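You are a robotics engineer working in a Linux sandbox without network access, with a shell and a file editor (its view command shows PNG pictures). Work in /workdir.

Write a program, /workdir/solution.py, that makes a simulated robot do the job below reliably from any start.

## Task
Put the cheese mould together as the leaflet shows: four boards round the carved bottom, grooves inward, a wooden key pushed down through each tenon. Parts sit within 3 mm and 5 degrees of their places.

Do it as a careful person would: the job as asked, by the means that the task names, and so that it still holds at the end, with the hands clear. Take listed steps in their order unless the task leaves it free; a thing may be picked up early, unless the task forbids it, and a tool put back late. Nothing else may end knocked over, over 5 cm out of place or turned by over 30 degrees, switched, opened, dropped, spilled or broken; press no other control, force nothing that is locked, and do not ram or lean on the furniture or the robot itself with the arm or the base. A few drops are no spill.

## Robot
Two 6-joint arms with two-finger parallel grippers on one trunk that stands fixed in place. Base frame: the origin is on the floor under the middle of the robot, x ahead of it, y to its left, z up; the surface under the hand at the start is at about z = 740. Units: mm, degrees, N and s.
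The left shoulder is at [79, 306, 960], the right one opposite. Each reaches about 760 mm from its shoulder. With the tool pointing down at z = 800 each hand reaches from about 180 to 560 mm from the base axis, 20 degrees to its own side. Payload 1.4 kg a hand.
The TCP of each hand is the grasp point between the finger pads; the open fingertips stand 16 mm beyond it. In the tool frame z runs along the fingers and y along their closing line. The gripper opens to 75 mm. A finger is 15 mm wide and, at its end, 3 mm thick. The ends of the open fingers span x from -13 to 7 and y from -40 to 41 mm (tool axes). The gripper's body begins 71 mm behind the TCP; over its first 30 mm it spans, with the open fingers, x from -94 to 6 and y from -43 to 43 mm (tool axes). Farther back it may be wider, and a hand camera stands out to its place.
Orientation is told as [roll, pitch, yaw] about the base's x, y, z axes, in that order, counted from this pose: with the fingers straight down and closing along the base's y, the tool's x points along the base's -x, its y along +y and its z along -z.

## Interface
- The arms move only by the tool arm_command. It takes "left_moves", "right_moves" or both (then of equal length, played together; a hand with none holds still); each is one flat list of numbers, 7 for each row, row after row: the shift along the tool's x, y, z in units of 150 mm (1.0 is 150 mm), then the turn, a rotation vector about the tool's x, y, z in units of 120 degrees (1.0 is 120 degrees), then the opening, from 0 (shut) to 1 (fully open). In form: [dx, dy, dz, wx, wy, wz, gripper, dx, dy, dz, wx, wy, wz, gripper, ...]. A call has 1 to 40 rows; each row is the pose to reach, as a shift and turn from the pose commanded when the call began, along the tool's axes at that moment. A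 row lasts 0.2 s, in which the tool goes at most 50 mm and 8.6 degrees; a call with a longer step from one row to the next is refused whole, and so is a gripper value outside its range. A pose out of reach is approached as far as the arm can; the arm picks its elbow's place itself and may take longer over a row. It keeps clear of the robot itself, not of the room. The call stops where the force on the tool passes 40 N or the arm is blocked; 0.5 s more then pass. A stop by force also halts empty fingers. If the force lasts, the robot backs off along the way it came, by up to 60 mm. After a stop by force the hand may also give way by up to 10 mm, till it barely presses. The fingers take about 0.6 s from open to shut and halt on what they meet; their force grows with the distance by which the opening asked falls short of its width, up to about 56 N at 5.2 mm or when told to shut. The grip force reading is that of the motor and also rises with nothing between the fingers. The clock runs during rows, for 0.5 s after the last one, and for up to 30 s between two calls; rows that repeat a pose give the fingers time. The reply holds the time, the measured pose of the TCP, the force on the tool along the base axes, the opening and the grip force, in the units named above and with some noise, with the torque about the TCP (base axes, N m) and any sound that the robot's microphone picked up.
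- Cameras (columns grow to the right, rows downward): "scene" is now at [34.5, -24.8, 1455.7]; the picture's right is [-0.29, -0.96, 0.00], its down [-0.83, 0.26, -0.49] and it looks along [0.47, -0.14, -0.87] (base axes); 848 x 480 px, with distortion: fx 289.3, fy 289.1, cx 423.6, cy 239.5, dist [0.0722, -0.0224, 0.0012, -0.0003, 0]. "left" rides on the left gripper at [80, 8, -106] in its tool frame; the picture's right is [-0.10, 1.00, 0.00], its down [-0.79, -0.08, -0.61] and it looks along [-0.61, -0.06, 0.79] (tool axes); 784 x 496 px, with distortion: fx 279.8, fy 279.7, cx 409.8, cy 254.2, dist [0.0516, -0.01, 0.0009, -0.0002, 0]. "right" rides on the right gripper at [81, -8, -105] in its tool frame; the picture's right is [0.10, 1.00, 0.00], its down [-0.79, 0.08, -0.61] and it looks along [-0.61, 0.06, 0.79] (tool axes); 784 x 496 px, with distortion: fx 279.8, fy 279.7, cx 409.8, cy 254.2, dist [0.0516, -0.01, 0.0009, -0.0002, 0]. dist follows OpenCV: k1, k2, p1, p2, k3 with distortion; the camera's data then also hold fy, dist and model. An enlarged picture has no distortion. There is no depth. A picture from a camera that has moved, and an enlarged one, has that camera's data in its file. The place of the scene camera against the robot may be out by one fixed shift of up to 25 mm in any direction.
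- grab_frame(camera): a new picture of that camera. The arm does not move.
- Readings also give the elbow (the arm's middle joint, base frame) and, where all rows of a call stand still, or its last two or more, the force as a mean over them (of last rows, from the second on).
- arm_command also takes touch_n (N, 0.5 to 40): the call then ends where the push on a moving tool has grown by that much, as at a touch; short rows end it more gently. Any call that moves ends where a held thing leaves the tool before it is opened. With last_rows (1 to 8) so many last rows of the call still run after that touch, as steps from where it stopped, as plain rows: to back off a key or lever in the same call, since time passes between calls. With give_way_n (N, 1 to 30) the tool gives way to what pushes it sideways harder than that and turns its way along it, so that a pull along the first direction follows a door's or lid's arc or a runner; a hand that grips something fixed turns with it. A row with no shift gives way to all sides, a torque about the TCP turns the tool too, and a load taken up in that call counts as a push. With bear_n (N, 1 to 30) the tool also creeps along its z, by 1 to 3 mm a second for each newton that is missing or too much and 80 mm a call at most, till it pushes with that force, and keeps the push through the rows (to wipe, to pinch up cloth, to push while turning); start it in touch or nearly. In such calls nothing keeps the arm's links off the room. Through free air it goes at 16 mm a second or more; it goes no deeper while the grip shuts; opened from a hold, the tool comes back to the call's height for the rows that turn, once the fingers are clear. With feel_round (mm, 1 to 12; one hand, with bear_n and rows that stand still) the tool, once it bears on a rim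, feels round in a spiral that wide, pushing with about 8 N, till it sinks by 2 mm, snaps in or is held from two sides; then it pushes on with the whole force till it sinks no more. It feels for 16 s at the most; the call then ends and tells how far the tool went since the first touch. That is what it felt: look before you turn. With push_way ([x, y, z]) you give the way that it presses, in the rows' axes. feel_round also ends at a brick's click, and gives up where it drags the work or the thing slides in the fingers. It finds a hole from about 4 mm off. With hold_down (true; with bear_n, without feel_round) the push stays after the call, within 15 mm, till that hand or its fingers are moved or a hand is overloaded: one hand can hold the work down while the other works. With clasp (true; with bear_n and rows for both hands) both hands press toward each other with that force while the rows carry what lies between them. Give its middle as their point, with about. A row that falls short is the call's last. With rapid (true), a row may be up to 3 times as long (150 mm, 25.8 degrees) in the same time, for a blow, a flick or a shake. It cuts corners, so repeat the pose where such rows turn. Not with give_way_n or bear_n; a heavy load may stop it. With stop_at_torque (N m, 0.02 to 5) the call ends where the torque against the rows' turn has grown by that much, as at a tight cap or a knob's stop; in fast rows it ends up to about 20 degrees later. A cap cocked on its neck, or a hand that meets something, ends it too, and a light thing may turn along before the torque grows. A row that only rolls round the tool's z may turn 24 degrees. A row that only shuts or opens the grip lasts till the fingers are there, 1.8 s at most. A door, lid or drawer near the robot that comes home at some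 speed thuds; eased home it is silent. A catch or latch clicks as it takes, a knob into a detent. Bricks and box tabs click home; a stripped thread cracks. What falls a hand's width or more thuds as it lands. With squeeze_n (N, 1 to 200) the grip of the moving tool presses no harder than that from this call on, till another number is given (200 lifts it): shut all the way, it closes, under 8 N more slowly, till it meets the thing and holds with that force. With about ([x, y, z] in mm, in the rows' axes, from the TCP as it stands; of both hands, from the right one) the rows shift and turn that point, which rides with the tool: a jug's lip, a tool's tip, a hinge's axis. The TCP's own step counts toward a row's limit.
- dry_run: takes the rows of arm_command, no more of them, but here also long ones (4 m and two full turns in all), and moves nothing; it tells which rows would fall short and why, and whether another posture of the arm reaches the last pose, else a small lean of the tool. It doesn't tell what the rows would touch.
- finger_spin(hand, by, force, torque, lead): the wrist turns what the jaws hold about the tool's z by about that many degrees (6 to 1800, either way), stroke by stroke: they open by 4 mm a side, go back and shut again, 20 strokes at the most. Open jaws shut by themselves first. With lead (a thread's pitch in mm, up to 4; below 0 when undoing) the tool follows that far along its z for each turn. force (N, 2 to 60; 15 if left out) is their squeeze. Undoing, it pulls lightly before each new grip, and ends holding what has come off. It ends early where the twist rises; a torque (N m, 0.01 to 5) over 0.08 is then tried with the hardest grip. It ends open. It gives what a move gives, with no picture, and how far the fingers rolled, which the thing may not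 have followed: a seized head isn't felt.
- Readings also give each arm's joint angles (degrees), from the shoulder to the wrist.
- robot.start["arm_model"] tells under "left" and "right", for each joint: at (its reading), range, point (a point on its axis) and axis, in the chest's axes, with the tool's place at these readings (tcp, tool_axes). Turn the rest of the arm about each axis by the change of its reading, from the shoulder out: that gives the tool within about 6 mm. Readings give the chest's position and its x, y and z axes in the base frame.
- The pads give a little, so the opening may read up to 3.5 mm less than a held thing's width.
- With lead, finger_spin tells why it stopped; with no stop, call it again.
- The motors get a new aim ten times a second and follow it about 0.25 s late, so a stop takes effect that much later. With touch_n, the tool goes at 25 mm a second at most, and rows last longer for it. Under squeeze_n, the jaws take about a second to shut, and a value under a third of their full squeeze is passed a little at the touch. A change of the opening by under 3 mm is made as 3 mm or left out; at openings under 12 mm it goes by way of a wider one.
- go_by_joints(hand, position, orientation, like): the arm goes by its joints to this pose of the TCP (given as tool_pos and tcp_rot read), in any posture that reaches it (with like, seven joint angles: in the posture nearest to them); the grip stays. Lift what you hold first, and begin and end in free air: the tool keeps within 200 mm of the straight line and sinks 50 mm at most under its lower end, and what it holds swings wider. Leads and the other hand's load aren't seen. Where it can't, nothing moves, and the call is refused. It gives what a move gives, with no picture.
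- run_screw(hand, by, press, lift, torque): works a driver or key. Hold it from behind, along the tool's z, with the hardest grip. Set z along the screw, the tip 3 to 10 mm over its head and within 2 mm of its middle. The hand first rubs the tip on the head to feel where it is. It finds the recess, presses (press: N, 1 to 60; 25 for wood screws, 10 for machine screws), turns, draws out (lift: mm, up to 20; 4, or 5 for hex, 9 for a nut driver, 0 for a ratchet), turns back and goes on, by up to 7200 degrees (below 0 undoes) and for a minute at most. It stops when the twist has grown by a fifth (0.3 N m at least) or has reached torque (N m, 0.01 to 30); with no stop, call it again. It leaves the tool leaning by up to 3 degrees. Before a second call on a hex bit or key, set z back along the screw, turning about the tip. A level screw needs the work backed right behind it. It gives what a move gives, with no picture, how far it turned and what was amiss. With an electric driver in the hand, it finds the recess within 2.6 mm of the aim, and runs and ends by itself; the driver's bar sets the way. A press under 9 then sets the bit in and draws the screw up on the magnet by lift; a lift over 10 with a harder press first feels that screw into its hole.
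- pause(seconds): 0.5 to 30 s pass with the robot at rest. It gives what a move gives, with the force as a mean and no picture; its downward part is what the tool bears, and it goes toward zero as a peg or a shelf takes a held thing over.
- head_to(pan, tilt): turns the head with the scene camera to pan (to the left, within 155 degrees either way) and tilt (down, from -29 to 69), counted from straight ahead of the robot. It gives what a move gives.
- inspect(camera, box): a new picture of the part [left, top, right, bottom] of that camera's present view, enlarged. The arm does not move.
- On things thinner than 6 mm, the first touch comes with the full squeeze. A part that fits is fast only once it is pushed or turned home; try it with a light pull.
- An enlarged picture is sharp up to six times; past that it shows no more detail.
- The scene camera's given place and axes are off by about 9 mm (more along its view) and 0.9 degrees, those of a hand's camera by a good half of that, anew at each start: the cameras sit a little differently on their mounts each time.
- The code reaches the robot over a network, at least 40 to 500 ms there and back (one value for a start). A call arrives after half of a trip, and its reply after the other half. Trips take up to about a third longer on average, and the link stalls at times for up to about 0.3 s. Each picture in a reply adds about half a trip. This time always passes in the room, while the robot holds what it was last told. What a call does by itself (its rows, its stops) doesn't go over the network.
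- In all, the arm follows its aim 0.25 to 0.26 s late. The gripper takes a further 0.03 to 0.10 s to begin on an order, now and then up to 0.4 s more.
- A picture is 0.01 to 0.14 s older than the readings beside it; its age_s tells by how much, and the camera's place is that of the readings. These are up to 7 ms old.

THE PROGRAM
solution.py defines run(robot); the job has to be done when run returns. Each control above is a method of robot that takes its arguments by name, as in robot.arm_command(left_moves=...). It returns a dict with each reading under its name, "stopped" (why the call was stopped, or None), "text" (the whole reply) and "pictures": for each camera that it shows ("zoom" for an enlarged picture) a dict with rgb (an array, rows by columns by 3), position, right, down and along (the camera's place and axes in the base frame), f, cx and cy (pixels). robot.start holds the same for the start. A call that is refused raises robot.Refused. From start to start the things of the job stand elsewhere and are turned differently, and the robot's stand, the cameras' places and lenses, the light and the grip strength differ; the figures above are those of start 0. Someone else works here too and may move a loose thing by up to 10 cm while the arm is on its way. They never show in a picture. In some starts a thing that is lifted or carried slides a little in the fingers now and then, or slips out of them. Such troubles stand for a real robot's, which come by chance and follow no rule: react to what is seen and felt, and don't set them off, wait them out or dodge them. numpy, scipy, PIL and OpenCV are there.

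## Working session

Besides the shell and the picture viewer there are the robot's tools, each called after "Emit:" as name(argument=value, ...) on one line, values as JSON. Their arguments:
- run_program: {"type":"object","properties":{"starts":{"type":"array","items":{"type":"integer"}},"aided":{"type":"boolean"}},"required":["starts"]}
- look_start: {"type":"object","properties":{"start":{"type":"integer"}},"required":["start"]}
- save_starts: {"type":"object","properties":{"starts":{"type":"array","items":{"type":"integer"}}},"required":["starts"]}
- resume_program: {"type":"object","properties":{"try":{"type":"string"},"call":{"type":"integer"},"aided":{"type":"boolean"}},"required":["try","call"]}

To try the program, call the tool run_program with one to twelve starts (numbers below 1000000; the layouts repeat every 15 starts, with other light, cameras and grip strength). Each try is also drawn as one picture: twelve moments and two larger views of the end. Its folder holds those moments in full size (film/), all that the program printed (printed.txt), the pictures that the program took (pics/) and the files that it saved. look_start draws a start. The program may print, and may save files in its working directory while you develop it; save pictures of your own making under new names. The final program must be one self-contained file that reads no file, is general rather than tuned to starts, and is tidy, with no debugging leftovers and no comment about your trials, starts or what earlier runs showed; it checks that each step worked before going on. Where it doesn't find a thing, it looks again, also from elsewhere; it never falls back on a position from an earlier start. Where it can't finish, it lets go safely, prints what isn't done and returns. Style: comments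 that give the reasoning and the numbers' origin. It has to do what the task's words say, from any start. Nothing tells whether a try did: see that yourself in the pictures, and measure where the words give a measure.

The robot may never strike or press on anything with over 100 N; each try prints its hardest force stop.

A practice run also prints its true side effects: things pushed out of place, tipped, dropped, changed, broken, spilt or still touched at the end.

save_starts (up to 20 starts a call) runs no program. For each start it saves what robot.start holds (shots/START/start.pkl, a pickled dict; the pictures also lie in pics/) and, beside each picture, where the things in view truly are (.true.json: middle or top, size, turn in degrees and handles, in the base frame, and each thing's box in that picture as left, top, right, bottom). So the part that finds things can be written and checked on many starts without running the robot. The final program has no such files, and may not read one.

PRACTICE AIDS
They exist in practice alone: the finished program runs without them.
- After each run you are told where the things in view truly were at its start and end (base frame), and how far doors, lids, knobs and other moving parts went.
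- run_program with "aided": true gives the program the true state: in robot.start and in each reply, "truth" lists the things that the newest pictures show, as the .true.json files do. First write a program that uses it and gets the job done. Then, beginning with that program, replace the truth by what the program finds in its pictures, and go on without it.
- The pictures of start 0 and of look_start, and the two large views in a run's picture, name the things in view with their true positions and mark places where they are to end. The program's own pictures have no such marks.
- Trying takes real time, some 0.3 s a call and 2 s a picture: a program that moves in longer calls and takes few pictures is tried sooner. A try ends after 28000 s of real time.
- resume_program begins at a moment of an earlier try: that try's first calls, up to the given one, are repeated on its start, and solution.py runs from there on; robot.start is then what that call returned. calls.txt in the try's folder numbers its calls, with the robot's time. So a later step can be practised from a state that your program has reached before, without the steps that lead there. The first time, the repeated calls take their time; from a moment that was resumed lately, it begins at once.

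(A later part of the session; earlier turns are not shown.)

```bash
cd /workdir; cat src/55_mould.py src/60_finding.py
```

```text
# ---------------------------------------------------------------- the mould
# It is built where both arms reach it with their fingers straight down: the tenon boards near and
# far, the mortise boards left and right.

SEAT_TURNS = {"tenon": (90, -90), "mortise": (0, 180)}
# How far from its seat (x, y, z and angle) a part has begun to go in, and how far it counts as home.
# The latter is the job's 3 mm and 5 degrees, less the pictures' error; a tenon board may still
# slide along its groove, as the mortise boards will centre it. A key's height is seen only to 2 mm,
# but nothing can hold it up by less than 12.
ENTERED = {"tenon": (25, 7, 8, 8), "mortise": (8, 46, 8, 8), "key": (4, 4, KEY_NECK, 20)}
AT_HOME = {"tenon": (6, 2.2, 2.2, 3), "mortise": (2.5, 2.2, 2.2, 3), "key": (2, 2, 3.5, 4)}


def mould_frame(world):
    """The bottom's pose, with that one of its four like ways round which faces the robot."""
    pose = world.pose(world.known("bottom")[0])
    return pose @ turn("z", wrap(yaw_of(pose), 90) - yaw_of(pose))


def board_places(frame, kind):
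    return [frame @ turn("z", angle) @ shift(y=-SEAT) for angle in SEAT_TURNS[kind]]


class Seat:
    """A place for a part, given in the frame of the part that bears it."""

    def __init__(self, world, kind, base, place):
        self.world, self.kind, self.base, self.place = world, kind, base, place

    def pose(self, part=None):
        """A key may be either way round; the way nearer to the part's own is taken."""
        pose = self.world.pose(self.base) @ self.place
        flipped = part and self.kind == "key" and pose[:3, 0] @ self.world.pose(part)[:3, 0] < 0
        return pose @ turn("z", 180) if flipped else pose

    def offset(self, part):
        """The part's shift from the seat along the seat's axes, and its angle to it."""
        twist = to_twist(inv(self.pose(part)) @ self.world.pose(part))
        turned = twist[3:5] if self.base.kind == "holder" else twist[3:]  # a holder's holes are round
        return np.r_[twist[:3], np.degrees(np.linalg.norm(turned))]

    def has(self, part, limits=ENTERED):
        return np.all(abs(self.offset(part)) < limits[self.kind])

    def sitter(self, limits=ENTERED):
        return next((part for part in self.world.known(self.kind) if not part.hand and self.has(part, limits)), None)

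    def is_done(self):
        part = self.sitter(AT_HOME)
        return bool(part) and (part.snug or self.kind != "mortise")


def seats(world, kind):
    """The mould's seats for a kind of part, as far as what bears them is there."""
    if kind == "key":  # its head's shoulders rest on the tenon
        return [Seat(world, kind, board, shift(x, 0, TENON_Z[1] - KEY_NECK) @ turn("z", 90))
                for board in in_mould(world, "tenon") for x in both(np.mean(KEY_HOLE_X))]
    return [Seat(world, kind, bottom, inv(world.pose(bottom)) @ place)
            for bottom in world.known("bottom") for place in board_places(mould_frame(world), kind)]


def holder_seats(world):
    return [Seat(world, "key", holder, shift(x, 0, KEY_IN_HOLDER) @ turn("z", 90))
            for holder in world.known("holder") for x in both(HOLDER_HOLE)]


def in_mould(world, *kinds):
    return [seat.sitter() for kind in kinds for seat in seats(world, kind) if seat.sitter()]


def undone(world):
    """What the job still lacks, in words."""
    lacks = {kind: KINDS.count(kind) - sum(bool(seat.sitter(AT_HOME)) for seat in seats(world, kind)) for kind in AT_HOME}
    return [f"{count} of the {kind}{'s' if kind == 'key' else ' boards'}" for kind, count in lacks.items() if count]


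# ---------------------------------------------------------------- finding the parts

CELL = 3.0
GRID_X, GRID_Y = np.arange(190, BACK - 10, CELL), np.arange(-700, 700, CELL)
TABLE_END = 600.0  # from the middle line; 35 mm farther the floor begins, whose planks look like the parts
UPRIGHT = np.eye(4)
# The ways in which each kind comes to rest on the table, from its own frame to a frame on the table.
FLAT_BOARD = shift(0, BOARD_TOP / 2, BOARD_FACE) @ turn("x", 90)
FLAT_KEY = shift(0, KEY_TOP / 2, KEY_FACE) @ turn("x", 90)
EDGE_KEY = shift(0, KEY_TOP / 2, 6) @ turn("x", 84.5) @ turn("z", 90)  # on the sloping side of its head
RESTS = {"bottom": [UPRIGHT], "mortise": [UPRIGHT, FLAT_BOARD], "tenon": [UPRIGHT, FLAT_BOARD],
         "holder": [UPRIGHT], "key": [FLAT_KEY, EDGE_KEY]}


def lying(kind):
    """A fallen board or key, with either side up."""
    return [rest @ turn("z", way) for rest in RESTS[kind] if rest is not UPRIGHT for way in (0, 180)]


def rest_of(part):
    """The way in which a part rests, or would if the hand that holds it pointed down."""
    up = part.anchor[2, :3] * (-1 if part.hand else 1)
    return max([UPRIGHT, *lying(part.kind)], key=lambda rest: rest[2, :3] @ up)


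def is_flat(part):
    return rest_of(part)[2, 2] < 0.5


def aside(world, points):
    """How far points are from the table's middle line, about which the two holders stand evenly."""
    holders = [world.pose(holder)[1, 3] for holder in world.known("holder")]
    return abs(points[..., 1] - np.mean(holders)) if len(holders) == 2 else np.zeros(points.shape[:-1])


def smooth_tints(world, picture):
    return tint(cv2.GaussianBlur(picture.rgb, (0, 0), 0.8)) - table_tint(world, picture)


def likeness(world, picture, colour):
    """For each pixel, the chance that it has this colour. What other wood hides, or a part already
    found, may be anything."""
    tints = smooth_tints(world, picture)
    odds = np.array([np.exp(-0.5 * np.minimum(unlikeness(tints, np.array(n)), 40)) for n in range(ANY)])
    chance = (odds[colour] + 0.35 * (odds[PINE:GREY].sum(0) - odds[colour])) / (odds.sum(0) + 1e-3)
    eye = world.camera(picture.camera)[0]
    hidden = np.zeros(chance.shape, np.uint8)
    for part in world.known():
        for low, high in part.shape.boxes:
            pixels = picture.project(eye, carry(world.pose(part), box(*zip(low, high))))[0]
            cv2.fillConvexPoly(hidden, cv2.convexHull(pixels.round().astype(np.int32)), 1)
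    return np.where(hidden, 0.3, chance).astype(np.float32)


def likely_poses(world, picture, kind):
    """Groups of like poses at which a kind of part may rest, best first. Its colour must fill its cross-sections at
    three heights, and must not go on round it at all of them."""
    shape, eye = SHAPES[kind], world.camera(picture.camera)[0]
    chance = likeness(world, picture, shape.colour)
    ground = np.stack(np.meshgrid(GRID_X, GRID_Y, [TABLE], indexing="ij"), -1)[:, :, 0]
    span = np.arange(-36, 37) * CELL
    patch = np.stack(np.meshgrid(span, span, [0], indexing="ij"), -1).reshape(-1, 3)
    found = []
    for rest in RESTS[kind]:
        low, high = np.percentile(carry(rest, shape.corners)[:, 2], (0, 100))
        heights = low + (high - low) * np.array([0.08, 0.63, 0.94])
        places = [picture.project(eye, ground + (0, 0, z))[0] for z in heights]
        layers = [np.where(picture.inside(pixels), picture.sample(pixels, chance), np.float32(0.3)) for pixels in places]
        yaws = np.arange(0, {"bottom": 90, "key": 360}.get(kind, 180), 5)
        scores = []
        for yaw in yaws:
            cuts = [shape.holds(carry(inv(turn("z", yaw) @ rest), patch + (0, 0, z))).reshape(len(span), -1) for z in heights]
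            core = np.all(cuts, 0).astype(np.uint8)
            rim = cv2.dilate(core, np.ones((7, 7))) - cv2.dilate(core, np.ones((3, 3)))
            filled = [cv2.filter2D(layer, -1, cut / cut.sum()) for layer, cut in zip(layers, cuts)]
            scores.append(np.mean(filled, 0) - 0.7 * cv2.filter2D(np.min(layers, 0), -1, rim / rim.sum()))
        best, turned = np.max(scores, 0), np.argmax(scores, 0)
        for i, j in np.argwhere((best == cv2.dilate(best, np.ones((11, 11)))) & (best > 0.35) & (aside(world, ground) < TABLE_END)):
            # A flat board's outline hardly tells which edge is its top, or which face is up.
            alike = [turn("z", way) @ face for way in (0, 180) for face in lying(kind)] if rest is FLAT_BOARD else [rest]
            found.append((best[i, j], on_table(GRID_X[i], GRID_Y[j], yaws[turned[i, j]]) @ alike))
    return [poses for _, poses in sorted(found, key=lambda entry: -entry[0])]


def try_poses(rig, part, guesses, camera, least=0.5):
    """Looks closely at each guess (like poses, their spread, and what they are relative to) and keeps
    the best fit. Little agreement is asked for, as parts not yet found may hide some of the outline."""
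    world = rig.world
    before, best = world.save(), None
    for poses, size, jacobian in guesses:
        picture = rig.take_picture(camera, carry(poses[0], part.shape.corners), 25)
        for pose in poses:
            world.put_by(part, pose, size, jacobian)
            part.star = 0.0
            share = world_from(world, picture, within=14.0)[part] or 0
            if share > least and apart(pose, world.pose(part))[0] < 45:
                least, best = share, world.save()
            world.restore(before)
        if least > 0.8:
            break
    world.restore(best or before)
    return best is not None


def fitted_places(world, kind):
    """Guesses for a part that the others may half hide: a key in a hole, the bottom between two
    tenon boards, a board in a mould that has been begun."""
    if kind == "key":
        holes = [seat for seat in holder_seats(world) + seats(world, kind) if not seat.sitter()]
        return [([seat.pose()], spread(0.7, (2, 2, 12)), world.part(seat.base)[1]) for seat in holes]
    if kind == "bottom":
        return [([world.pose(a) @ shift(y=SEAT)], flat_spread(UPRIGHT, 4, 2), world.part(a)[1])
                for a, b in itertools.combinations(world.known("tenon"), 2) if apart(world.pose(a), world.pose(b))[0] < 2 * SEAT + 15]
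    begun = kind in SEAT_TURNS and in_mould(world, *SEAT_TURNS)
    return [([seat.pose()], flat_spread(UPRIGHT, 8, 3), world.part(seat.base)[1]) for seat in seats(world, kind) if not seat.sitter()] if begun else []


def unrelated(world):
    return np.zeros((6, len(world.state)))


def is_elusive(part):
    """A part that a hand has missed twice probably does not rest in any of the usual ways."""
    return part.misses > 1 and part.kind != "bottom"


def find_missing(rig, picture):
    world = rig.world

    def vacant(pose, kind):
        middle = carry(pose, [SHAPES[kind].middle])
        return not any(part.shape.holds(carry(inv(world.pose(part)), middle), 1)[0] for part in world.known())

    for kind in RESTS:
        for part in [part for part in world.parts if part.kind == kind and part.anchor is None and not is_elusive(part)]:
            if try_poses(rig, part, fitted_places(world, kind), picture.camera):
                continue
            # The leaflet and the bowl are nearly as pale as pine, and make for some false guesses.
            groups = [poses for poses in likely_poses(world, picture, kind) if vacant(poses[0], kind)][:10]
            try_poses(rig, part, [(poses, flat_spread(poses[0], 40, 10), unrelated(world)) for poses in groups], picture.camera)


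class Sight:
    """What a picture shows of a lost part: where its colour is, though the known things foretell another."""

    def __init__(self, world, picture, colour):
        self.picture, self.eye, tints = picture, world.camera(picture.camera)[0], smooth_tints(world, picture)
        self.rays = picture.rays(self.eye, np.column_stack(mesh(*map(np.arange, picture.size))))
        depth, _, _, foretold = [each.reshape(tints.shape[:2]) for each in trace(world.bodies(picture.camera), self.eye, self.rays)]
        odds = np.minimum(unlikeness(tints, foretold), 25) - unlikeness(tints, colour)
        self.depth, self.evidence = np.float32(depth), np.float32(np.tanh(odds / 8))

    def blot(self, world, radius):
        """Points along the line of sight to the largest such patch over the table, or None."""
        ground = self.eye[:3, 3] + self.rays * self.depth.reshape(-1, 1)
        on_top = (ground[:, 0] > GRID_X[0]) & (aside(world, ground) < TABLE_END)
        patches = np.float32((self.evidence > 0.5) & on_top.reshape(self.depth.shape))
        patches = cv2.GaussianBlur(patches, (0, 0), radius / 3 * self.picture.focal / np.median(self.depth))
        ray = self.rays[patches.argmax()]
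        heights = TABLE + np.linspace(0, BOARD_TOP + 20, 30)
        return self.eye[:3, 3] + np.outer(heights - self.eye[2, 3], ray / ray[2]) if patches.max() > 0.1 else None

    def support(self, points):
        """For each set of points, from -1 to 1, how well they fall on the colour. Hidden ones count as 0."""
        pixels, depth = self.picture.project(self.eye, points)
        seen = self.picture.inside(pixels) & (depth < self.picture.sample(pixels, self.depth) + 3)
        return np.mean(self.picture.sample(pixels, self.evidence) * seen, -1)


def tumbled_poses(shape, sights, middles):
    """The pose, any way up, that puts a shape inside its patch in all the sights, and that pose
    turned over in the three ways that hardly change its outline. The best tenth of many poses
    is kept and scattered anew, ever more finely."""
    random, count = np.random.default_rng(0), 4000
    filling = random.uniform(shape.corners.min(0), shape.corners.max(0), (250, 3))
    filling = filling[shape.holds(filling)] - shape.middle
    poses = shift(*random.choice(middles, count).T)
    poses[:, :3, :3] = Rotation.from_quat(random.normal(size=(count, 4))).as_matrix()
    for scatter in np.geomspace(0.3, 0.01, 30):
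        nudges = shift(*random.normal(0, scatter * shape.radius / 2, (3, count)))
        nudges[:, :3, :3] = Rotation.from_rotvec(random.normal(0, scatter, (count, 3))).as_matrix()
        poses = poses @ nudges
        ranks = np.argsort(-sum(sight.support(carry(poses, filling)) for sight in sights))
        poses = poses[ranks[:count // 10].repeat(10)]
    return poses[0] @ np.array([UPRIGHT] + [turn(axis, 180) for axis in "xyz"]) @ shift(*-shape.middle)
```

```bash
cd /workdir; cat src/70_planning.py
```

```text
# ---------------------------------------------------------------- planning

HOVER = 905.0       # the tool's height on its way: a carried board then clears the seated keys by 30 mm
LEEWAY = 4.0        # degrees kept from the joints' limits, for the arm's errors and for corrections
SITE_X = 350.0      # nearer, a hand's camera would meet the trunk; farther, the far seat is out of reach
BOARD_GRIP = 46.0   # height of the grasp on a board; the fingertips stay 10 mm above the bottom's face
FINGERTIP = np.array([7.5, 0, 14.6])  # in the tool's frame
KEY_GRIP = 60.0     # on a key; the fingertips stay 5 mm above the boards when it is seated


def dots(shape, spacing):
    """Points all over the outside of a shape's solids."""
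    points = []
    for solid in shape.solids:
        for a, b, c in solid[ConvexHull(solid).simplices]:
            count = int(max(np.linalg.norm([b - a, c - a, c - b], axis=1)) / spacing) + 1
            points += [a + ((b - a) * i + (c - a) * j) / count for i in range(count + 1) for j in range(count + 1 - i)]
    return np.array(points)[np.unique(np.round(np.array(points) * 2 / spacing), axis=0, return_index=True)[1]]


FINGER_DOTS = {sign: dots(shape, 8) for sign, shape in FINGERS.items()}
BODY_DOTS = np.vstack([dots(PALM, 30), dots(CAMERA_MOUNT, 25)])
PART_DOTS = {kind: dots(shape, 16) for kind, shape in SHAPES.items()}


def hand_dots(pose, opening):
    return carry(pose, np.vstack([FINGER_DOTS[sign] + (0, sign * opening / 2, 0) for sign in (1, -1)] + [BODY_DOTS]))


def obstacles(world, without=()):
    return [(part.shape, world.pose(part)) for part in world.known() if part not in without]


def gap(points, things):
    """The least distance from points to any of the things, up to 60 mm."""
    points, least = np.reshape(points, (-1, 3)), 60.0
    for shape, pose in things:
        local = carry(inv(pose), points)
        local = local[np.linalg.norm(local - shape.middle, axis=1) < shape.radius + least]
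        outside = np.maximum(np.maximum(shape.boxes[:, :1] - local, local - shape.boxes[:, 1:]), 0)
        least = np.linalg.norm(outside, axis=2).min(initial=least)
    return least


def hand_gap(poses, opening, things):
    points = hand_dots(np.array(poses), opening)
    if points[..., 2].min() < TABLE - 2:  # the fingertips may just touch the table
        return 0.0
    lowest = points[..., -len(BODY_DOTS):, 2].min()
    return min(gap(points, things + [(TRUNK, np.eye(4))]), lowest - TABLE, BACK - points[..., 0].max())


def spare_angle(world, hand, poses):
    """The leeway at true poses. The arm's own errors count: a pose must be in reach as the arm reads it."""
    return leeway(hand, poses, np.degrees(world.state[world.slots[hand, "zeros"]]))


def reaches(world, hand, poses, spare=LEEWAY):
    """Whether the hand can be at these poses and go straight up from them, clear of the boards."""
    above = shift(z=np.clip(HOVER - poses[..., 2, 3], 0, 50)) @ poses
    return np.minimum(spare_angle(world, hand, poses), spare_angle(world, hand, above)) > spare


def overhead(world, hand, pose):
    """A pose raised to the height of travel, and drawn towards the shoulder as far as reach requires."""
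    inward = arm_base(hand)[:2] - pose[:2, 3]
    options = shift(*np.outer(inward / np.linalg.norm(inward), np.arange(0, 81, 8)), max(HOVER - pose[2, 3], 0)) @ pose
    return options[np.argmax(np.minimum(spare_angle(world, hand, options), LEEWAY))]


@dataclass
class Grasp:
    hand: str
    hold: np.ndarray     # the tool in the part's frame, once it is gripped
    take: np.ndarray     # the same as the fingers begin to close; closing rocks or turns the part into the hold
    opening: float
    cost: float

    def approach(self, pose):
        """The tool's pose at a part, and the one from which it moves straight in."""
        return pose @ self.take, pose @ self.take @ shift(z=-50)


def width_held(part):
    closing = abs(part.anchor[1, :3]).argmax()
    return ((8.0, 2 * KEY_FACE) if part.kind == "key" else (2 * BOARD_END, 2 * BOARD_FACE, BOARD_TOP))[closing]


def wide_open(part):
    """The opening that lets a held part go."""
    return min(width_held(part) + (13 if part.kind == "key" else 20), FULL_OPENING)


def board_holds(kind, for_seating):
    """Holds on a board's top edge, and their costs. For seating, the tool stands nearly upright
    and a little towards its camera, which then sees the board's near end from straight above."""
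    alongs = {"tenon": (5, -20, 30, 48, -45), "mortise": (26, 0, -30, 50, -55, 75, -75)}[kind][:1 if for_seating else None]
    pitches = (0, 12) if for_seating else (0, 12, 24, 36, -12, -24)
    return [(turn("z", way) @ shift(-along, 0, BOARD_GRIP) @ turn("y", -pitch) @ DOWN, abs(pitch) / 12 + abs(along) / 30)
            for way in (0, 180) for along in alongs for pitch in pitches]


def board_grasps(kind, for_seating):
    """A board too far away for an upright tool is taken with the fingers leaning across it: it
    rocks onto the pads as they close, about a line below the grasp."""
    grasps = []
    for (hold, cost), lean, hand in itertools.product(board_holds(kind, for_seating), (0, 7, -7, 14, -14, 21, -21, 28, -28), HANDS):
        take = shift(z=25) @ turn("x", lean) @ shift(z=-25) @ hold
        needed = 2 * BOARD_FACE + 2 * (BOARD_TOP - 25) * abs(np.sin(np.radians(lean)))
        grasps += [Grasp(hand, hold, take, needed + spare, cost + (lean / 9) ** 2 + (spare < 15)) for spare in (20, 11)]
    return grasps


def key_grasps():
    """A key is held by its broad faces. It is loose in the holder's round hole, so it can be taken
    a little askew."""
    return [Grasp(hand, hold, turn("z", twist) @ shift(z=KEY_NECK) @ turn("x", lean) @ shift(z=-KEY_NECK) @ hold, 30,
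                  abs(pitch) / 8 + abs(lean) / 4 + abs(twist) / 12)
            for hand, way, pitch in itertools.product(HANDS, (0, 180), (0, 10, 20))
            for hold in [turn("z", way) @ shift(z=KEY_GRIP) @ turn("y", -pitch) @ DOWN]
            for lean, twist in itertools.product((0, 4, -4, 8, -8), (0, 12, -12))]


def flat_grasps(kind):
    """A fallen part is taken across its width, with the fingertips all but on what it lies on: a
    key by its shank, a board off its middle, so that there is room for the other hand."""
    if kind == "key":
        opening, spots = 24, [shift(y=16) @ turn("z", way) @ shift(-7, 0, z) for way in both(90) for z in (0.5, 2.5)]
    else:
        opening, spots = FULL_OPENING, [turn("z", way) @ shift(38, 0, 2.5) for way in (0, 180)]
    return [Grasp(hand, hold, hold, opening, abs(pitch) / 12)
            for hand, rest, spot, pitch in itertools.product(HANDS, lying(kind), spots, (0, 12, 24, 36, -12))
            for hold in [inv(rest) @ spot @ turn("y", -pitch) @ DOWN @ shift(*-FINGERTIP)]]


def moving_grasps(part):
    """Those by which a part can be put elsewhere on the table. An upright key would not stand there."""
    if is_flat(part):
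        return flat_grasps(part.kind)
    return [] if part.kind == "key" else board_grasps(part.kind, for_seating=False)


def meeting(world, kind, grasp):
    """Where a part that is held flat can be passed to the other hand, which takes it as if it stood:
    its pose in the air and that hand's grasp, or None. Each hand leans halfway, to its own side."""
    x, y, yaw, tilt = mesh((380, 420), (-60, 0, 60), np.arange(0, 360, 10), (35, 45, 55, -35, -45, -55))
    poses = shift(x, y, HOVER + 20) @ turn("z", yaw) @ turn("y" if abs(grasp.hold[1, 1]) > 0.5 else "x", tilt)
    pointing = (poses @ grasp.hold)[:, :3, 2]
    poses = poses[(pointing[:, 2] < -0.3) & (pointing[:, 1] * SIDE[grasp.hand] < -0.4)]
    spot, opening = (shift(z=KEY_GRIP), 30) if kind == "key" else (shift(-44, 0, BOARD_GRIP), 40)
    best = 2 * LEEWAY, None
    for hold in turn("z", np.array([0, 180])) @ spot @ DOWN:
        second = Grasp(OTHER[grasp.hand], hold, hold, opening, 0)
        spare = np.min([spare_angle(world, each.hand, poses @ each.hold @ shift(z=-back))
                        for each in (grasp, second) for back in (0, 80)], 0)
        if spare.max(initial=0) > best[0] and gap(hand_dots(hold, opening), hand_bodies(grasp.hold, grasp.opening, FINGERS)) > 8:
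            best = spare.max(), (poses[spare.argmax()], second)
    return best[1]


def workable(world, part, pose, grasps, things=None, most=1):
    """The cheapest of the grasps that reach a part at this pose and keep clear of the others."""
    things = obstacles(world, [part]) if things is None else things
    found = []
    for hand in HANDS:
        own = [grasp for grasp in grasps if grasp.hand == hand]
        tools = pose @ np.array([grasp.take for grasp in own]).reshape(-1, 4, 4)
        found += itertools.compress(own, reaches(world, hand, tools))
    rated = []
    for grasp in sorted(found, key=lambda grasp: grasp.cost):
        if len(rated) >= most and grasp.cost > rated[most - 1].cost:
            break
        room = hand_gap(grasp.approach(pose), grasp.opening, things)
        if room > 2:
            rated = sorted(rated + [replace(grasp, cost=grasp.cost + max(12 - room, 0) / 2)], key=lambda g: g.cost)
    return rated[:most]


def seating_poses(kind, seat):
    """Where a part must be able to go to be seated: the seat, and where its way in begins."""
    start = {"tenon": shift(y=-25), "mortise": shift(y=-60), "key": shift(z=45)}[kind]
    return np.array([seat, seat @ start])


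def seating_grasps(world, kind, seat):
    """Those that can bring a part of this kind into the seat."""
    grasps = key_grasps() if kind == "key" else board_grasps(kind, for_seating=True)
    if kind == "mortise":  # it takes the hand on its own side, as the other has to watch from across the mould
        grasps = [grasp for grasp in grasps if SIDE[grasp.hand] * seat[1, 1] < 0]
    ways = [seat @ turn("z", way) for way in ((0, 180) if kind == "key" else (0,))]
    verdicts = {}
    for grasp in grasps:
        if (grasp.hand, grasp.hold.tobytes()) not in verdicts:
            tools = [seating_poses(kind, way) @ grasp.hold for way in ways]
            verdicts[grasp.hand, grasp.hold.tobytes()] = any(
                reaches(world, grasp.hand, poses).all() and hand_gap(poses, 30, []) > 8 for poses in tools)
    return [grasp for grasp in grasps if verdicts[grasp.hand, grasp.hold.tobytes()] and grasp.cost < 7]


def next_errand(world, kind):
    """The part to seat next, its seat, and the grasp that takes it there (None if there is none).
    A part that has begun to go in comes first. The others are shared out among the seats at the
    least cost; a hand should keep to its own side, so as to carry nothing over the mould."""
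    open_seats = [seat for seat in seats(world, kind) if not seat.is_done()]
    if not open_seats:
        return None
    begun = [seat for seat in open_seats if seat.sitter()][:1]
    parts = [seat.sitter() for seat in begun] or [part for part in world.known(kind) if part not in in_mould(world, kind)]
    if not parts:
        raise Trouble(f"a {kind} is missing")
    options = {}
    for seat in begun or open_seats:
        leftward = (seat.pose() - mould_frame(world))[1, 3]
        wanted = [replace(grasp, cost=grasp.cost + 2 * (SIDE[grasp.hand] * leftward < -40))
                  for grasp in seating_grasps(world, kind, seat.pose())]
        for part in parts:
            options[part, seat] = next(iter(workable(world, part, world.pose(part), wanted)), None)

    def cost(pair):
        return options[pair].cost if options[pair] else 13 + apart(world.pose(pair[0]), pair[1].pose())[0] / 100

    pairs = min((list(zip(parts, order)) for order in itertools.permutations(begun or open_seats)), key=lambda pairs: sum(map(cost, pairs)))
    part, seat = min(pairs, key=cost)
    return part, seat, options[part, seat]


def side_views(world, pose):
    """Hands and their poses that look at something from either side of its x axis, the squarest first."""
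    for bearing in (90, -90, 60, -60, 120, -120, 40, -40, 140, -140):
        for distance, hand in itertools.product((70, 130, 190), HANDS):
            view = shift(*pose[:2, 3]) @ turn("z", yaw_of(pose) + bearing) @ tool(-distance, 0, 930)
            if not world.held(hand) and reaches(world, hand, view) and hand_gap([view], FULL_OPENING, []) > 20:
                yield hand, view
                break


def route(world, hand, goal, opening):
    """Poses to travel by. Where the direct way would swing something into the trunk, the other hand
    or the things at the back, or run a joint to its end, the hand first draws to the middle of its
    reach and does its turning there."""
    start, load = world.pose(hand), world.held(hand)
    things = obstacles(world, [load]) + hand_bodies(world.pose(OTHER[hand]), world.width[OTHER[hand]], FINGERS)

    def drawn_in(pose, upright):
        outward = pose[:2, 3] - arm_base(hand)[:2]
        x, y = arm_base(hand)[:2] + outward * 380 / np.linalg.norm(outward)
        level = tool(x, y, HOVER + 25, heading_of(pose))
        return level if upright else shift(*level[:3, 3] - pose[:3, 3]) @ pose

    def room(stops):
        poses = np.vstack([sweep(hand, a, b, paces(14)) for a, b in itertools.pairwise([start, *stops])])
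        least = min(hand_gap(poses, opening, things), 15 + 30 * (spare_angle(world, hand, poses[:-1]).min() - 2.5))
        if load:
            points = carry(poses @ load.anchor, PART_DOTS[load.kind][::3])
            least = min(least, gap(points, things + [(TRUNK, np.eye(4))]), BACK + 5 - points[..., 0].max())
        return min(least, 15)

    options = [[goal]] + [[drawn_in(pose, upright) for pose in poses] + [goal]
                          for poses in ([start], [goal], [start, goal]) for upright in (False, True)]
    return next((stops for stops in options if room(stops) == 15), None) or max(options, key=room)


def on_work_area(world, points):
    """Whether points are well away from the trunk, the things at the back and the table's ends."""
    return np.all((points[..., 0] > 215) & (points[..., 0] < BACK - 70) & (aside(world, points) < TABLE_END - 80), -1)


def keep_clear(frame):
    """The ground that building the mould takes: the mortise boards come from beyond the tenons' tips."""
    return Shape(ANY, [box(both(BOARD_END + 8), both(BOARD_END + 58), (0, BOARD_TOP))]), frame


def drag_way(start, *stops):
    """The bottom's poses on its way by these points; it keeps its turn."""
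    corners = [start] + [on_table(*stop, yaw_of(start)) for stop in stops]
    return [pose for a, b in itertools.pairwise(corners) for pose in line(a, b, 12)]


def choose_site(world):
    """The site and the bottom's way there. The holders stay where they are; the fewer boards
    have to be moved, the better."""
    start, fixed = mould_frame(world), obstacles(world, world.known("bottom", "tenon", "mortise"))
    boards = [carry(world.pose(board), PART_DOTS[board.kind]) for board in world.known("tenon", "mortise")]
    fixed_dots = np.vstack([carry(world.pose(part), PART_DOTS[part.kind]) for part in world.known("holder", "key")])
    options = []
    for y, via in itertools.product((0, 15, -15, 30, -30, 45, -45, 60, -60, 80, -80), ([], [(start[0, 3], 0)], [(SITE_X, start[1, 3])])):
        site, way = on_table(SITE_X, y, 0), drag_way(start, *via, (SITE_X, y))
        taken = [keep_clear(site)] + [(SHAPES["bottom"], pose) for pose in way]
        crowding = max(10 - gap(fixed_dots, taken[:1]), 0) + max(15 - gap(carry(np.array(way), PART_DOTS["bottom"]), fixed), 0)
        moves = sum(gap(points, taken) < 12 for points in boards)
        options.append((2 * crowding + moves + (y / 35) ** 2 + 0.7 * bool(via), site, way))
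    return min(options, key=lambda option: option[0])[1:]


def top_middle(part, pose):
    """The point of a part's upper side that is over its middle, at a pose or a stack of them."""
    up, middle = part.anchor[2, :3], part.shape.middle
    return carry(pose, [middle + up * (200 - part.shape.cast(middle + 200 * up, -up[None])[0])])[..., 0, :]


def way_out(world, part):
    """A straight way to slide a part, away from the others, to where a hand can grip it."""
    pose, things, grasps, options = world.pose(part), obstacles(world, [part]), moving_grasps(part), []
    for bearing in np.radians(np.arange(0, 360, 30)):
        way = shift(*np.outer((np.cos(bearing), np.sin(bearing)), np.arange(1, 21) * 12)) @ pose
        points = carry(way, PART_DOTS[part.kind][::2])
        crowding = np.cumsum([max(8 - gap(each, things), 0) for each in points])
        for n in range(3, len(way), 4):
            if on_work_area(world, points[n]):
                cost = min([grasp.cost for grasp in workable(world, part, way[n], grasps, things)], default=10)
                options.append((crowding[n] / 4 + n / 8 + cost, way[:n + 1]))
    if not options:
        raise Trouble(f"no way to slide a {part.kind}")
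    return min(options, key=lambda option: option[0])[1]


def drag_hold(world, part, way):
    """The hand that can follow a part's way for longest, and its poses, pressing on the middle."""
    things, options = obstacles(world, [part]), []
    # A tool that leans far is rolled, or its camera would come too low to see the part's face.
    slants = [(pitch, 0) for pitch in (0, 12, 24, 36)] + list(itertools.product((42, 50), both(75)))
    for hand, heading, (pitch, roll) in itertools.product(HANDS, range(-90, 91, 15), slants):
        axes = turn("z", heading) @ turn("y", -pitch) @ turn("z", roll) @ DOWN
        poses = shift(*top_middle(part, np.array(way)).T) @ axes @ shift(*-FINGERTIP)
        reached = np.argmin(np.r_[reaches(world, hand, poses, 8), False])
        options += [(len(way) - steps + pitch / 12 + abs(heading) / 200, hand, poses[:steps])
                    for steps in {reached, min(reached, 9), min(reached, 5)}]
    for _, hand, poses in sorted(options, key=lambda option: option[0]):
        if len(poses) >= min(len(way), 4) and hand_gap(poses[::2], 0, things) > 10:
            return hand, poses
    raise Trouble(f"no way to slide a {part.kind}")


def spin_hold(world, site):
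    """A hand and its poses that turn the bottom towards the site's turn. Pushed from the side near
    one corner, it turns about the opposite corner of its foot; that edge is chosen which also takes
    it nearest to the site."""
    frame, things, options = mould_frame(world), obstacles(world, world.known("bottom")), []
    angle = np.clip(-yaw_of(frame), -25, 25)
    for edge, hand, heading in itertools.product((0, 90, 180, 270), HANDS, (0, 180)):
        pivot = frame @ turn("z", edge) @ shift(-45 * np.sign(angle), 45)
        motion = pivot @ turn("z", np.linspace(0, angle, 8)) @ inv(pivot)
        touch = frame @ turn("z", edge) @ shift(48 * np.sign(angle), -PLATE_EDGE - 3, 24)
        poses = np.vstack([[touch @ shift(y=-14)], motion @ touch]) @ turn("z", heading) @ DOWN
        if reaches(world, hand, poses, 8).all() and hand_gap(poses, 0, things) > 8:
            options.append((apart(motion[-1] @ frame, site)[0] + 20 * np.ptp([poses[0, 1, 1], 1]), hand, poses))
    if not options:
        raise Trouble("no way to turn the bottom")
    return min(options, key=lambda option: option[0])[1:]


def cheapest(world, places, grasps):
    """For each place, what each grasp costs there, as far as reach alone tells. More leeway is
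    asked for, since a part is not set down exactly at its place."""
    costs = [np.where(reaches(world, grasp.hand, places @ grasp.take, LEEWAY + 2), grasp.cost, np.inf) for grasp in grasps]
    return np.array(costs + [np.full(len(places), np.inf)])


def wanted_at(world, kind, site):
    """For each of a board's seats that is still empty, the grasps that would bring it there."""
    return [seating_grasps(world, kind, place) for place in board_places(site, kind)
            if all(apart(place, world.pose(board))[0] > 10 for board in world.known(kind))]


def parking(world, part, reserved, wanted):
    """A grasp, and a free place to put a part, from where the wanted grasps can take it. Each
    of their lists stands for one seat; the more of them are served, the better."""
    things, pose = obstacles(world, [part]), world.pose(part)
    if part.hand:
        takes = [Grasp(part.hand, inv(part.anchor), inv(part.anchor), wide_open(part), 0)]
    else:
        general = moving_grasps(part)
        across = (pose @ workable(world, part, pose, general)[0].hold)[:2, 1]
        takes = [grasp for hand in HANDS for way in (1, -1) for grasp in workable(
            world, part, pose, [grasp for grasp in general if grasp.hand == hand and (pose @ grasp.hold)[:2, 1] @ across * way > 0], things, most=10)]
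    x, y, yaw = mesh(np.arange(260, 590, 30), np.arange(-510, 511, 30), np.arange(0, 360, 15))
    places = on_table(x, y, yaw) @ rest_of(part)
    places = places[on_work_area(world, carry(places, part.shape.corners))]
    setting = cheapest(world, places, [replace(grasp, take=grasp.hold) for grasp in takes])
    places, setting = places[setting.min(0) < np.inf], setting[:, setting.min(0) < np.inf]
    cost = setting.min(0) + np.linalg.norm(places[:, :2, 3] - pose[:2, 3], axis=1) / 200
    in_reach = np.zeros(len(places), bool)
    for grasps in filter(None, wanted):
        # A place that serves no wanted grasp is still a gain if it is nearer to the hand that is wanted.
        away = np.min([np.linalg.norm(places[:, :2, 3] - arm_base(grasp.hand)[:2], axis=1) for grasp in grasps], 0)
        direct = cheapest(world, places, [grasp for grasp in grasps if grasp.cost < 3.5]).min(0)
        cost += np.minimum(direct, 6 + np.maximum(away, 400) / 25) / len(wanted)
        in_reach |= direct < np.inf
    best = np.inf, None, None
    for n in np.argsort(cost):
        if cost[n] > best[0]:
            break
        place, grasp = places[n], takes[setting[:, n].argmin()]
        room = gap(carry(place, PART_DOTS[part.kind][::3]), things + reserved)
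        total = cost[n] + max(45 - room, 0) / 6
        if (room > 15 and total < best[0] and (part.hand or max(apart(pose, place)) > 20)
                and hand_gap([place @ grasp.hold], grasp.opening, things) > 8
                and (not in_reach[n] or any(workable(world, part, place, grasps, things) for grasps in wanted))):
            best = total, grasp, place
    if best[0] == np.inf:
        raise Trouble(f"no way to move a {part.kind}")
    return best[1:]
```

```bash
cd /workdir; cat src/80_handling.py src/85_seating.py
```

```text
# ---------------------------------------------------------------- handling

def rise(rig, hand):
    """Straight up till the fingers are clear of the boards, then on to the height of travel."""
    if (low := TABLE + BOARD_TOP + 22 - rig.world.pose(hand)[2, 3]) > 5:
        rig.push(hand, (0, 0, low))
    if rig.world.pose(hand)[2, 3] < HOVER - 10:
        rig.push(hand, (overhead(rig.world, hand, rig.world.pose(hand)) - rig.world.pose(hand))[:3, 3])


def go_to(rig, hand, goal, opening=None):
    """Up, and over to a pose at the height of travel."""
    rise(rig, hand)
    load = rig.world.held(hand)
    for stop in route(rig.world, hand, goal, 20 if load else opening or rig.opening[hand]):
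        rig.travel(hand, stop, opening)
    if load:
        rig.world.loosen(load, in_fingers(load, 1.5))
        check_grip(rig, load)


def rest(rig, hand):
    if apart(rig.world.pose(hand), rest_pose(hand))[0] > 70:
        go_to(rig, hand, rest_pose(hand))


def go_over(rig, hand, pose, opening=None):
    """Brings a hand above a pose, with the other out of its way. Before it goes down, the scene
    camera checks that nothing has been moved meanwhile. The arm itself may be what spoils that
    view, so a part is not doubted twice at one place."""
    world = rig.world
    rest(rig, OTHER[hand])
    go_to(rig, hand, overhead(world, hand, pose), opening)
    for part in rig.look("scene", [part for part in world.known("bottom", "tenon", "mortise") if not part.hand]):
        if apart(part.doubted, world.pose(part))[0] > 5 and rig.look("scene", [part], margin=25):
            part.doubted = world.pose(part)
            raise Trouble(f"a {part.kind} seems to have been moved")


def settle(rig, hand, goal, within):
    """Moves until the readings, as corrected, are at the goal. A small move straight to it would
    turn some joints back, and their friction would throw it farther off than it was; so the hand
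    draws back a little and comes in as it did before."""
    for _ in range(3):
        distance, angle = apart(rig.world.pose(hand), goal)
        if max(distance, angle) < within:
            break
        if distance > 10:
            rig.move(hand, goal)
        else:
            aim = rig.world.to_reading(hand, goal) @ rig.lag(hand)
            back = aim @ shift(z=-14)
            rig.play(hand, line(rig.aim[hand], back, 10) + line(back, aim, 10, eased=True))


def is_gripped(world, part):
    return -4.5 < world.width[part.hand] - width_held(part) < 2.5  # the pads give by up to 3.5 mm


def check_grip(rig, part):
    if not is_gripped(rig.world, part):
        raise Trouble(f"the {part.kind} is not in the fingers")


def close_on(rig, part, grasp):
    """Moves in on a part, looking at it on the way, and grips it."""
    world, hand = rig.world, grasp.hand
    part.misses += 1
    rig.see(hand, [part], margin=40)
    settle(rig, hand, grasp.approach(world.pose(part))[1], 4)
    rig.see(hand, [part], margin=20)
    settle(rig, hand, world.pose(part) @ grasp.take @ shift(z=-36), 2.5)
    settle(rig, hand, world.pose(part) @ grasp.take, 2.5)
    rig.see(hand, [part], margin=20)
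    settle(rig, hand, world.pose(part) @ grasp.take, 2.5)
    rig.grip(hand, 0)
    # Closing lays the part flat on the pads; along them it stays where it was.
    astray = to_twist(inv(world.pose(hand)) @ world.pose(part) @ grasp.take) * (1, 0, 1, 0, 1, 0)
    world.put(part, from_twist(astray) @ inv(grasp.hold), spread(0.3, 0.3), hand)
    world.loosen(part, in_fingers(part, 1.8))
    part.snug = False
    check_grip(rig, part)
    part.misses = 0


def take(rig, part, grasp):
    go_over(rig, grasp.hand, grasp.approach(rig.world.pose(part))[1], grasp.opening)
    close_on(rig, part, grasp)


def lift(rig, part):
    rig.push(part.hand, (0, 0, 45), step=12)
    check_grip(rig, part)
    rig.see(part.hand, [part], margin=20)


def withdraw(rig, hand, opening):
    """Opens the fingers and draws them straight back. What the arm is pushing with is taken back
    first, or the hand would spring aside, and a finger would drag the part along."""
    strain = (rig.aim[hand] - rig.world.read[hand])[:3, 3]
    if np.linalg.norm(strain) > 5.5:
        rig.push(hand, strain * (4.5 / np.linalg.norm(strain) - 1))
    rig.grip(hand, opening)
    rig.play(hand, line(rig.aim[hand], rig.aim[hand] @ shift(z=-50), 15))


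def release(rig, part):
    """Lets go of a part that stands on the table or in a hole."""
    world, hand, opening, rest = rig.world, part.hand, wide_open(part), rest_of(part)
    pose, jacobian = world.part(part)
    if part.kind == "key" and not is_flat(part):
        world.put_by(part, pose, spread(1.5, 3), jacobian)
    else:
        ground = pose @ inv(rest)
        world.put_by(part, on_table(*ground[:2, 3], yaw_of(ground)) @ rest, flat_spread(rest, 1.5, 1), jacobian)
    withdraw(rig, hand, opening)
    rig.see(hand, [part], margin=30)


def bring(rig, part, pose, step=20.0):
    rig.move(part.hand, pose @ inv(part.anchor), step)


def set_down(rig, part, place):
    go_over(rig, part.hand, place @ inv(part.anchor))
    for height in (50, 8, -2):
        rig.look(part.hand, [part], margin=50)
        check_grip(rig, part)
        bring(rig, part, shift(z=height) @ place, 20 if height > 0 else 4)
    release(rig, part)


def park(rig, part, reserved, wanted):
    """Puts a part on a free place. One that cannot be gripped where it is, is only slid clear."""
    world = rig.world
    if not part.hand and not workable(world, part, world.pose(part), moving_grasps(part)):
        return drag(rig, part, way_out(world, part))
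    grasp, place = parking(world, part, reserved, wanted)
    if not part.hand:
        take(rig, part, grasp)
        lift(rig, part)
    set_down(rig, part, place)


def hand_over(rig, part, pose, grasp):
    """The part is held out at this pose, and the other hand takes it with this grasp."""
    world, giver, hold, opening = rig.world, part.hand, part.anchor, wide_open(part)
    go_to(rig, giver, pose @ inv(hold))
    rig.see(giver, [part], margin=20)
    go_to(rig, grasp.hand, world.pose(part) @ grasp.take @ shift(z=-80), grasp.opening)
    try:
        close_on(rig, part, grasp)
    except Trouble:
        world.put(part, hold, spread(2, 2), giver)
        withdraw(rig, grasp.hand, grasp.opening)
        raise
    withdraw(rig, giver, opening)
    rig.see(grasp.hand, [part], margin=20)


PRESS = 12.0  # the arm gives by about 2.5 mm a newton, so this presses with about 5 N


def drag(rig, part, way):
    """For the bottom, which is too wide to grip, and for what has fallen where it cannot be gripped:
    the shut fingers press on its middle and slide it along."""
    world = rig.world
    hand, poses = drag_hold(world, part, [world.pose(part), *way])
    go_over(rig, hand, poses[0], 0)
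    part.misses += 1
    for margin in (30, 12):
        rig.see(hand, [part], margin=margin)
        poses = shift(*top_middle(part, world.pose(part)) - carry(poses[0], [FINGERTIP])[0]) @ poses
        settle(rig, hand, shift(z=12) @ poses[0], 4)
    part.misses = 0
    rig.move(hand, shift(z=-PRESS) @ poses[0], step=6)
    # The hand trails its aim by 2 cm, so the end is aimed at more than once.
    for stretch in [poses[first:first + 6] for first in range(1, len(poses), 6)] + [poses[-1:]] * 3:
        before, lag = world.pose(hand), rig.lag(hand)
        if len(stretch) == 1 and np.linalg.norm((before - stretch[0])[:2, 3]) < 6:
            break
        level = shift(z=before[2, 3] - poses[0, 2, 3])
        rig.play(hand, [world.to_reading(hand, pose) @ lag for pose in line(before, level @ stretch[0], 12) + list(level @ stretch[1:])])
        moved = carry(world.pose(hand), [FINGERTIP]) - carry(before, [FINGERTIP])
        world.put_by(part, shift(*moved[0, :2]) @ world.pose(part), flat_spread(part.anchor, 6, 6), world.hand(hand)[1])
        rig.see(hand, [part], margin=50)
        if np.linalg.norm(carry(world.pose(hand), [FINGERTIP]) - top_middle(part, world.pose(part))) > 25:
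            break  # the fingertips are skidding, and had better be set on anew
    # The lag is taken back first, or the fingertips would skid as they lift.
    rig.play(hand, line(rig.aim[hand], shift(z=4) @ world.read[hand], 6))
    rig.push(hand, (0, 0, 50))
    world.loosen(part, flat_spread(part.anchor, 2, 2))
    rig.see(hand, [part], margin=25)


def spin(rig, site):
    world, bottom = rig.world, rig.world.known("bottom")[0]
    hand, poses = spin_hold(world, site)
    go_over(rig, hand, poses[0], 0)
    rig.see(hand, [bottom], margin=30)
    settle(rig, hand, shift(z=25) @ poses[0], 4)
    rig.see(hand, [bottom], margin=30)
    settle(rig, hand, poses[0], 3)
    lag = rig.lag(hand)
    rig.play(hand, [world.to_reading(hand, pose) @ lag for pose in line(poses[0], poses[1], 7) + list(poses[2:])])
    world.put_by(bottom, poses[-1] @ inv(poses[1]) @ world.pose(bottom), flat_spread(UPRIGHT, 6, 6), world.hand(hand)[1])
    rig.move(hand, poses[-1] @ inv(poses[1]) @ poses[0])
    rise(rig, hand)
    rig.see(hand, [bottom], margin=60)


# ---------------------------------------------------------------- seating the parts
# A move ends nearly as far off, by chance, as the joints have play. So each joint is tried, looked
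# at, and tried again; a miss only nudges the loose parts along by a few millimetres.

TENON_DEPTH = BOARD_END - SHOULDER  # how deep a tenon is in its mortise when the shoulder is met


class Feed:
    """Moves a held part, always with the same last few millimetres. The joints' friction is then
    the same each time, and the lag that it causes is learnt from move to move."""

    def __init__(self, rig, part, back):
        self.rig, self.part, self.back = rig, part, shift(*back)
        self.lag, self.gains = rig.lag(part.hand), itertools.chain((1, 0.7, 0.5), itertools.repeat(0.35))

    def reading(self, pose):
        return self.rig.world.to_reading(self.part.hand, pose @ inv(self.part.anchor))

    def to(self, pose, slack=np.inf):
        """A move that ends too high by more than the slack was held up, and teaches nothing."""
        rig, hand, goal = self.rig, self.part.hand, self.reading(pose)
        aim = goal @ self.lag
        rig.play(hand, line(rig.aim[hand], self.back @ aim, 6, 2) + line(self.back @ aim, aim, 2))
        check_grip(rig, self.part)
        if (rig.world.read[hand] - goal)[2, 3] < slack:
            self.lag = self.lag @ from_twist(to_twist(inv(rig.world.read[hand]) @ goal) * next(self.gains))


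def jostle(world, mm):
    """Whatever is in the mould may have been moved by a touch."""
    for part in world.known("bottom", "tenon", "mortise", "key"):
        if not part.hand and np.linalg.norm((world.pose(part) - mould_frame(world))[:2, 3]) < 125:
            world.loosen(part, flat_spread(UPRIGHT, mm, mm / 2))


def lower(rig, board, pose, view):
    """Brings a board down to the table at a pose that is worked out anew after each look."""
    for height in (48, 10, 1.5):
        view()
        bring(rig, board, shift(z=height) @ pose(), 20 if height > 5 else 4)


def seat_tenon_board(rig, board, seat):
    """Sets the board down beside the bottom and slides its groove over the bottom's edge, until
    the bottom, and the other board if that is there, begin to give way."""
    world = rig.world
    boards = [board] + in_mould(world, "tenon")

    def view():
        rig.see(board.hand, [seat.base, *boards])

    def out(part):
        return np.linalg.norm((world.pose(part) - mould_frame(world))[:2, 3]) - SEAT

    if not seat.has(board):
        go_over(rig, board.hand, seat.pose() @ shift(y=-24) @ inv(board.anchor))
        lower(rig, board, lambda: seat.pose() @ shift(y=-24), view)
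    feed = Feed(rig, board, -7 * seat.pose()[:3, 1])
    for attempt, goal in enumerate([-15, -7] + [2.5] * 6):
        view()
        trace_step("tenon", np.round([out(part) for part in boards], 1), inv(seat.pose()) @ world.pose(board))
        if max(map(out, boards)) < 0.5 and abs(seat.offset(board)[0]) < 3.5:
            return release(rig, board)
        # A board that is too high only pushes the bottom away, so each try is aimed lower.
        feed.to(seat.pose() @ shift(0, goal, -min(0.2 * attempt ** 2, 4)))
        jostle(world, 1.5 if goal > 0 else 0.1)
    raise Trouble("a tenon board would not go over the bottom's edge")


def tenon_tips(world, pose):
    """The middles of the two tenons' tips that point at a mortise board at this pose."""
    tips = [carry(world.pose(board), [(end * BOARD_END, 0, np.mean(TENON_Z)) for end in (1, -1)]) for board in world.known("tenon")]
    return np.array([pair[np.linalg.norm(pair - pose[:3, 3], axis=1).argmin()] for pair in tips])


def tenon_depths(world, pose):
    """How deep the two tenons are in a mortise board at this pose."""
    return BOARD_FACE - carry(inv(pose), tenon_tips(world, pose))[:, 1]


def push_home(rig, board, view):
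    """The keys need the mortise boards home to within a millimetre, which the pictures barely tell.
    So the board is pushed on until the whole mould gives way."""
    world = rig.world
    others = in_mould(world, "tenon", "mortise")
    ahead, before = world.pose(board)[:3, 1], [world.pose(other)[:3, 3] for other in others]
    for _ in range(6):
        rig.push(board.hand, 3 * ahead, 2)
        jostle(world, 2.0)
        view()
        moved = [(world.pose(other)[:3, 3] - start) @ ahead for other, start in zip(others, before)]
        trace_step("home", np.round(moved, 1), np.eye(4), [tenon_depths(world, world.pose(o)).round(1) for o in [board] + in_mould(world, "mortise")])
        if min(moved, default=0) > 1.2:
            break
    board.snug = True
    release(rig, board)


def seat_mortise_board(rig, board, seat):
    """The tenons have under a millimetre of play in the mortises and no chamfer at their sides.
    So the board comes a little askew and takes them one at a time; the first then follows it
    sideways to where the second fits. The fingers hide one tenon from the hand's own camera, so the
    other hand watches from across the mould."""
    world, hand, tenons = rig.world, board.hand, rig.world.known("tenon")
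    lead = 8.0
    ends = np.sign(carry(inv(seat.pose()), tenon_tips(world, seat.pose()))[:, 0])
    mortises = np.array([(end * np.mean(MORTISE_X), BOARD_FACE, np.mean(MORTISE_Z)) for end in ends])

    def aim(depths, shares):
        """The board's pose with the tips so deep in it, centred on them by these shares."""
        tips = tenon_tips(world, seat.pose())
        yaw = np.degrees(np.arctan2(*(ends @ tips)[1::-1]) + np.arcsin(ends @ depths / (2 * SEAT)))
        offsets = carry(turn("z", yaw), mortises - np.outer(depths, (0, 1, 0)))
        return shift(z=-0.2) @ on_table(*np.average(tips - offsets, 0, shares)[:2], yaw)

    def view():
        points = np.vstack([carry(world.pose(board), board.shape.corners), carry(seat.pose(), box(both(80), (40,), (50,)))])
        for camera in (OTHER[hand], hand):
            rig.see(camera, [board, *tenons], points, 15)

    first = np.arange(2) == np.argmax(tenon_depths(world, seat.pose()))
    if not seat.has(board):
        go_over(rig, hand, aim(-22 - lead * ~first, first) @ inv(board.anchor))
    lookout = tool(*(seat.pose() @ (0, 200, 0, 1))[:2], HOVER, yaw_of(seat.pose()) - 90) @ turn("y", -10)
    go_to(rig, OTHER[hand], lookout, FULL_OPENING)
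    if not seat.has(board):
        lower(rig, board, lambda: aim(-22 - lead * ~first, first), view)
    feed, goals = Feed(rig, board, -7 * seat.pose()[:3, 1]), itertools.chain((-14, -7, -2.5), itertools.repeat(2.7))
    for _ in range(30):
        view()
        depths = tenon_depths(world, world.pose(board))
        trace_step("mortise", depths.round(1), inv(seat.pose()) @ world.pose(board), (carry(inv(world.pose(board)), tenon_tips(world, seat.pose()))[:, 0] - mortises[:, 0]).round(1))
        inside, goal = depths > 1.2, next(goals)
        if depths.min() > TENON_DEPTH - 3.5:
            return push_home(rig, board, view)
        if inside.all():
            feed.to(aim(np.full(2, min(depths.min() + 13, TENON_DEPTH + 1)), (1, 1)))
        elif inside.any():
            feed.to(aim(goal + lead * inside, ~inside))
        else:
            # Misses push a tenon back; then the other one goes first.
            first = np.arange(2) == np.argmax(tenon_depths(world, seat.pose()) + 5 * first)
            feed.to(aim(goal - lead * ~first, first))
        jostle(world, 2.0 if goal > 0 else 0.2)
    raise Trouble("a mortise board would not go over the tenons")


def seat_key(rig, key, seat):
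    """The key is pointed across its width, but not across its thickness, and it passes the mortise
    board with a millimetre to spare. Where its tip or its head catches, it is lifted and tried again."""
    world, hand = rig.world, key.hand
    rim = KEY_NECK  # its height over the seat when its tip is level with the hole's rim
    outward = world.pose(seat.base)[:3, 0] * np.sign(seat.place[0, 3])
    # Heights one after another, how far it keeps off the mortise board, and by how much it may stay too high.
    steps = [(rim + 16, 1.0, np.inf), (rim + 5, 1.0, 4.5), (rim + 2.5, 0, 4.5), (rim - 4.5, 0, 2.5), (15, 1.2, 6), (-5, 1.2, 8.5)]

    def over(height, shy=0.0):
        return shift(*shy * outward) @ seat.pose(key) @ shift(z=height)

    def view():
        points = np.vstack([over(rim)[:3, 3], carry(world.pose(key), [(0, 0, 0), (0, 0, 45)])])
        rig.see(hand, [key, seat.base], points, 35)

    step, catches = 4 * (seat.has(key) and seat.offset(key)[2] < rim - 3), 0
    if not step:
        # Of its two ways round, that one is taken which leaves the hand's camera on the robot's side.
        ways = [seat.pose() @ turn("z", way) @ inv(key.anchor) for way in (0, 180)]
        go_over(rig, hand, max(ways, key=lambda way: leeway(hand, way, 0)))
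        for height in (rim + 45, rim + 28):
            view()
            bring(rig, key, over(height, 1.0))
    view()
    # It comes down a little slantwise along the mortise board, so that all joints are kept moving.
    feed = Feed(rig, key, over(0)[:3, :3] @ (2.5, 0, 10))
    while catches < 7:
        goal, shy, slack = steps[step]
        pose = over(goal, shy * min(1 + catches / 2, 2.5))
        if step < 4:
            feed.to(pose, slack if goal > rim else -np.inf)
        else:
            rig.play(hand, line(rig.aim[hand], feed.reading(pose) @ feed.lag, 4))
        if goal < rim or seat.offset(key)[2] > goal + slack:
            world.loosen(key, in_fingers(key, 0.5))
            jostle(world, 0.5)
        view()
        trace_step("key", step, inv(over(0)) @ world.pose(key), "out %.1f" % ((world.pose(key) - over(0))[:3, 3] @ outward))
        if seat.offset(key)[2] > goal + slack:
            rig.push(hand, (0, 0, (world.read[hand] - rig.aim[hand])[2, 3] + 7), 4)
            step, catches = step - 1, catches + 1
        elif (step := step + 1) == len(steps):
            return release(rig, key)
    # The mortise board may stand over the hole.
    min(world.known("mortise"), key=lambda board: apart(world.pose(board), over(0))[0]).snug = False
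    raise Trouble("a key would not go into its hole")


SEATING = {"tenon": seat_tenon_board, "mortise": seat_mortise_board, "key": seat_key}
```

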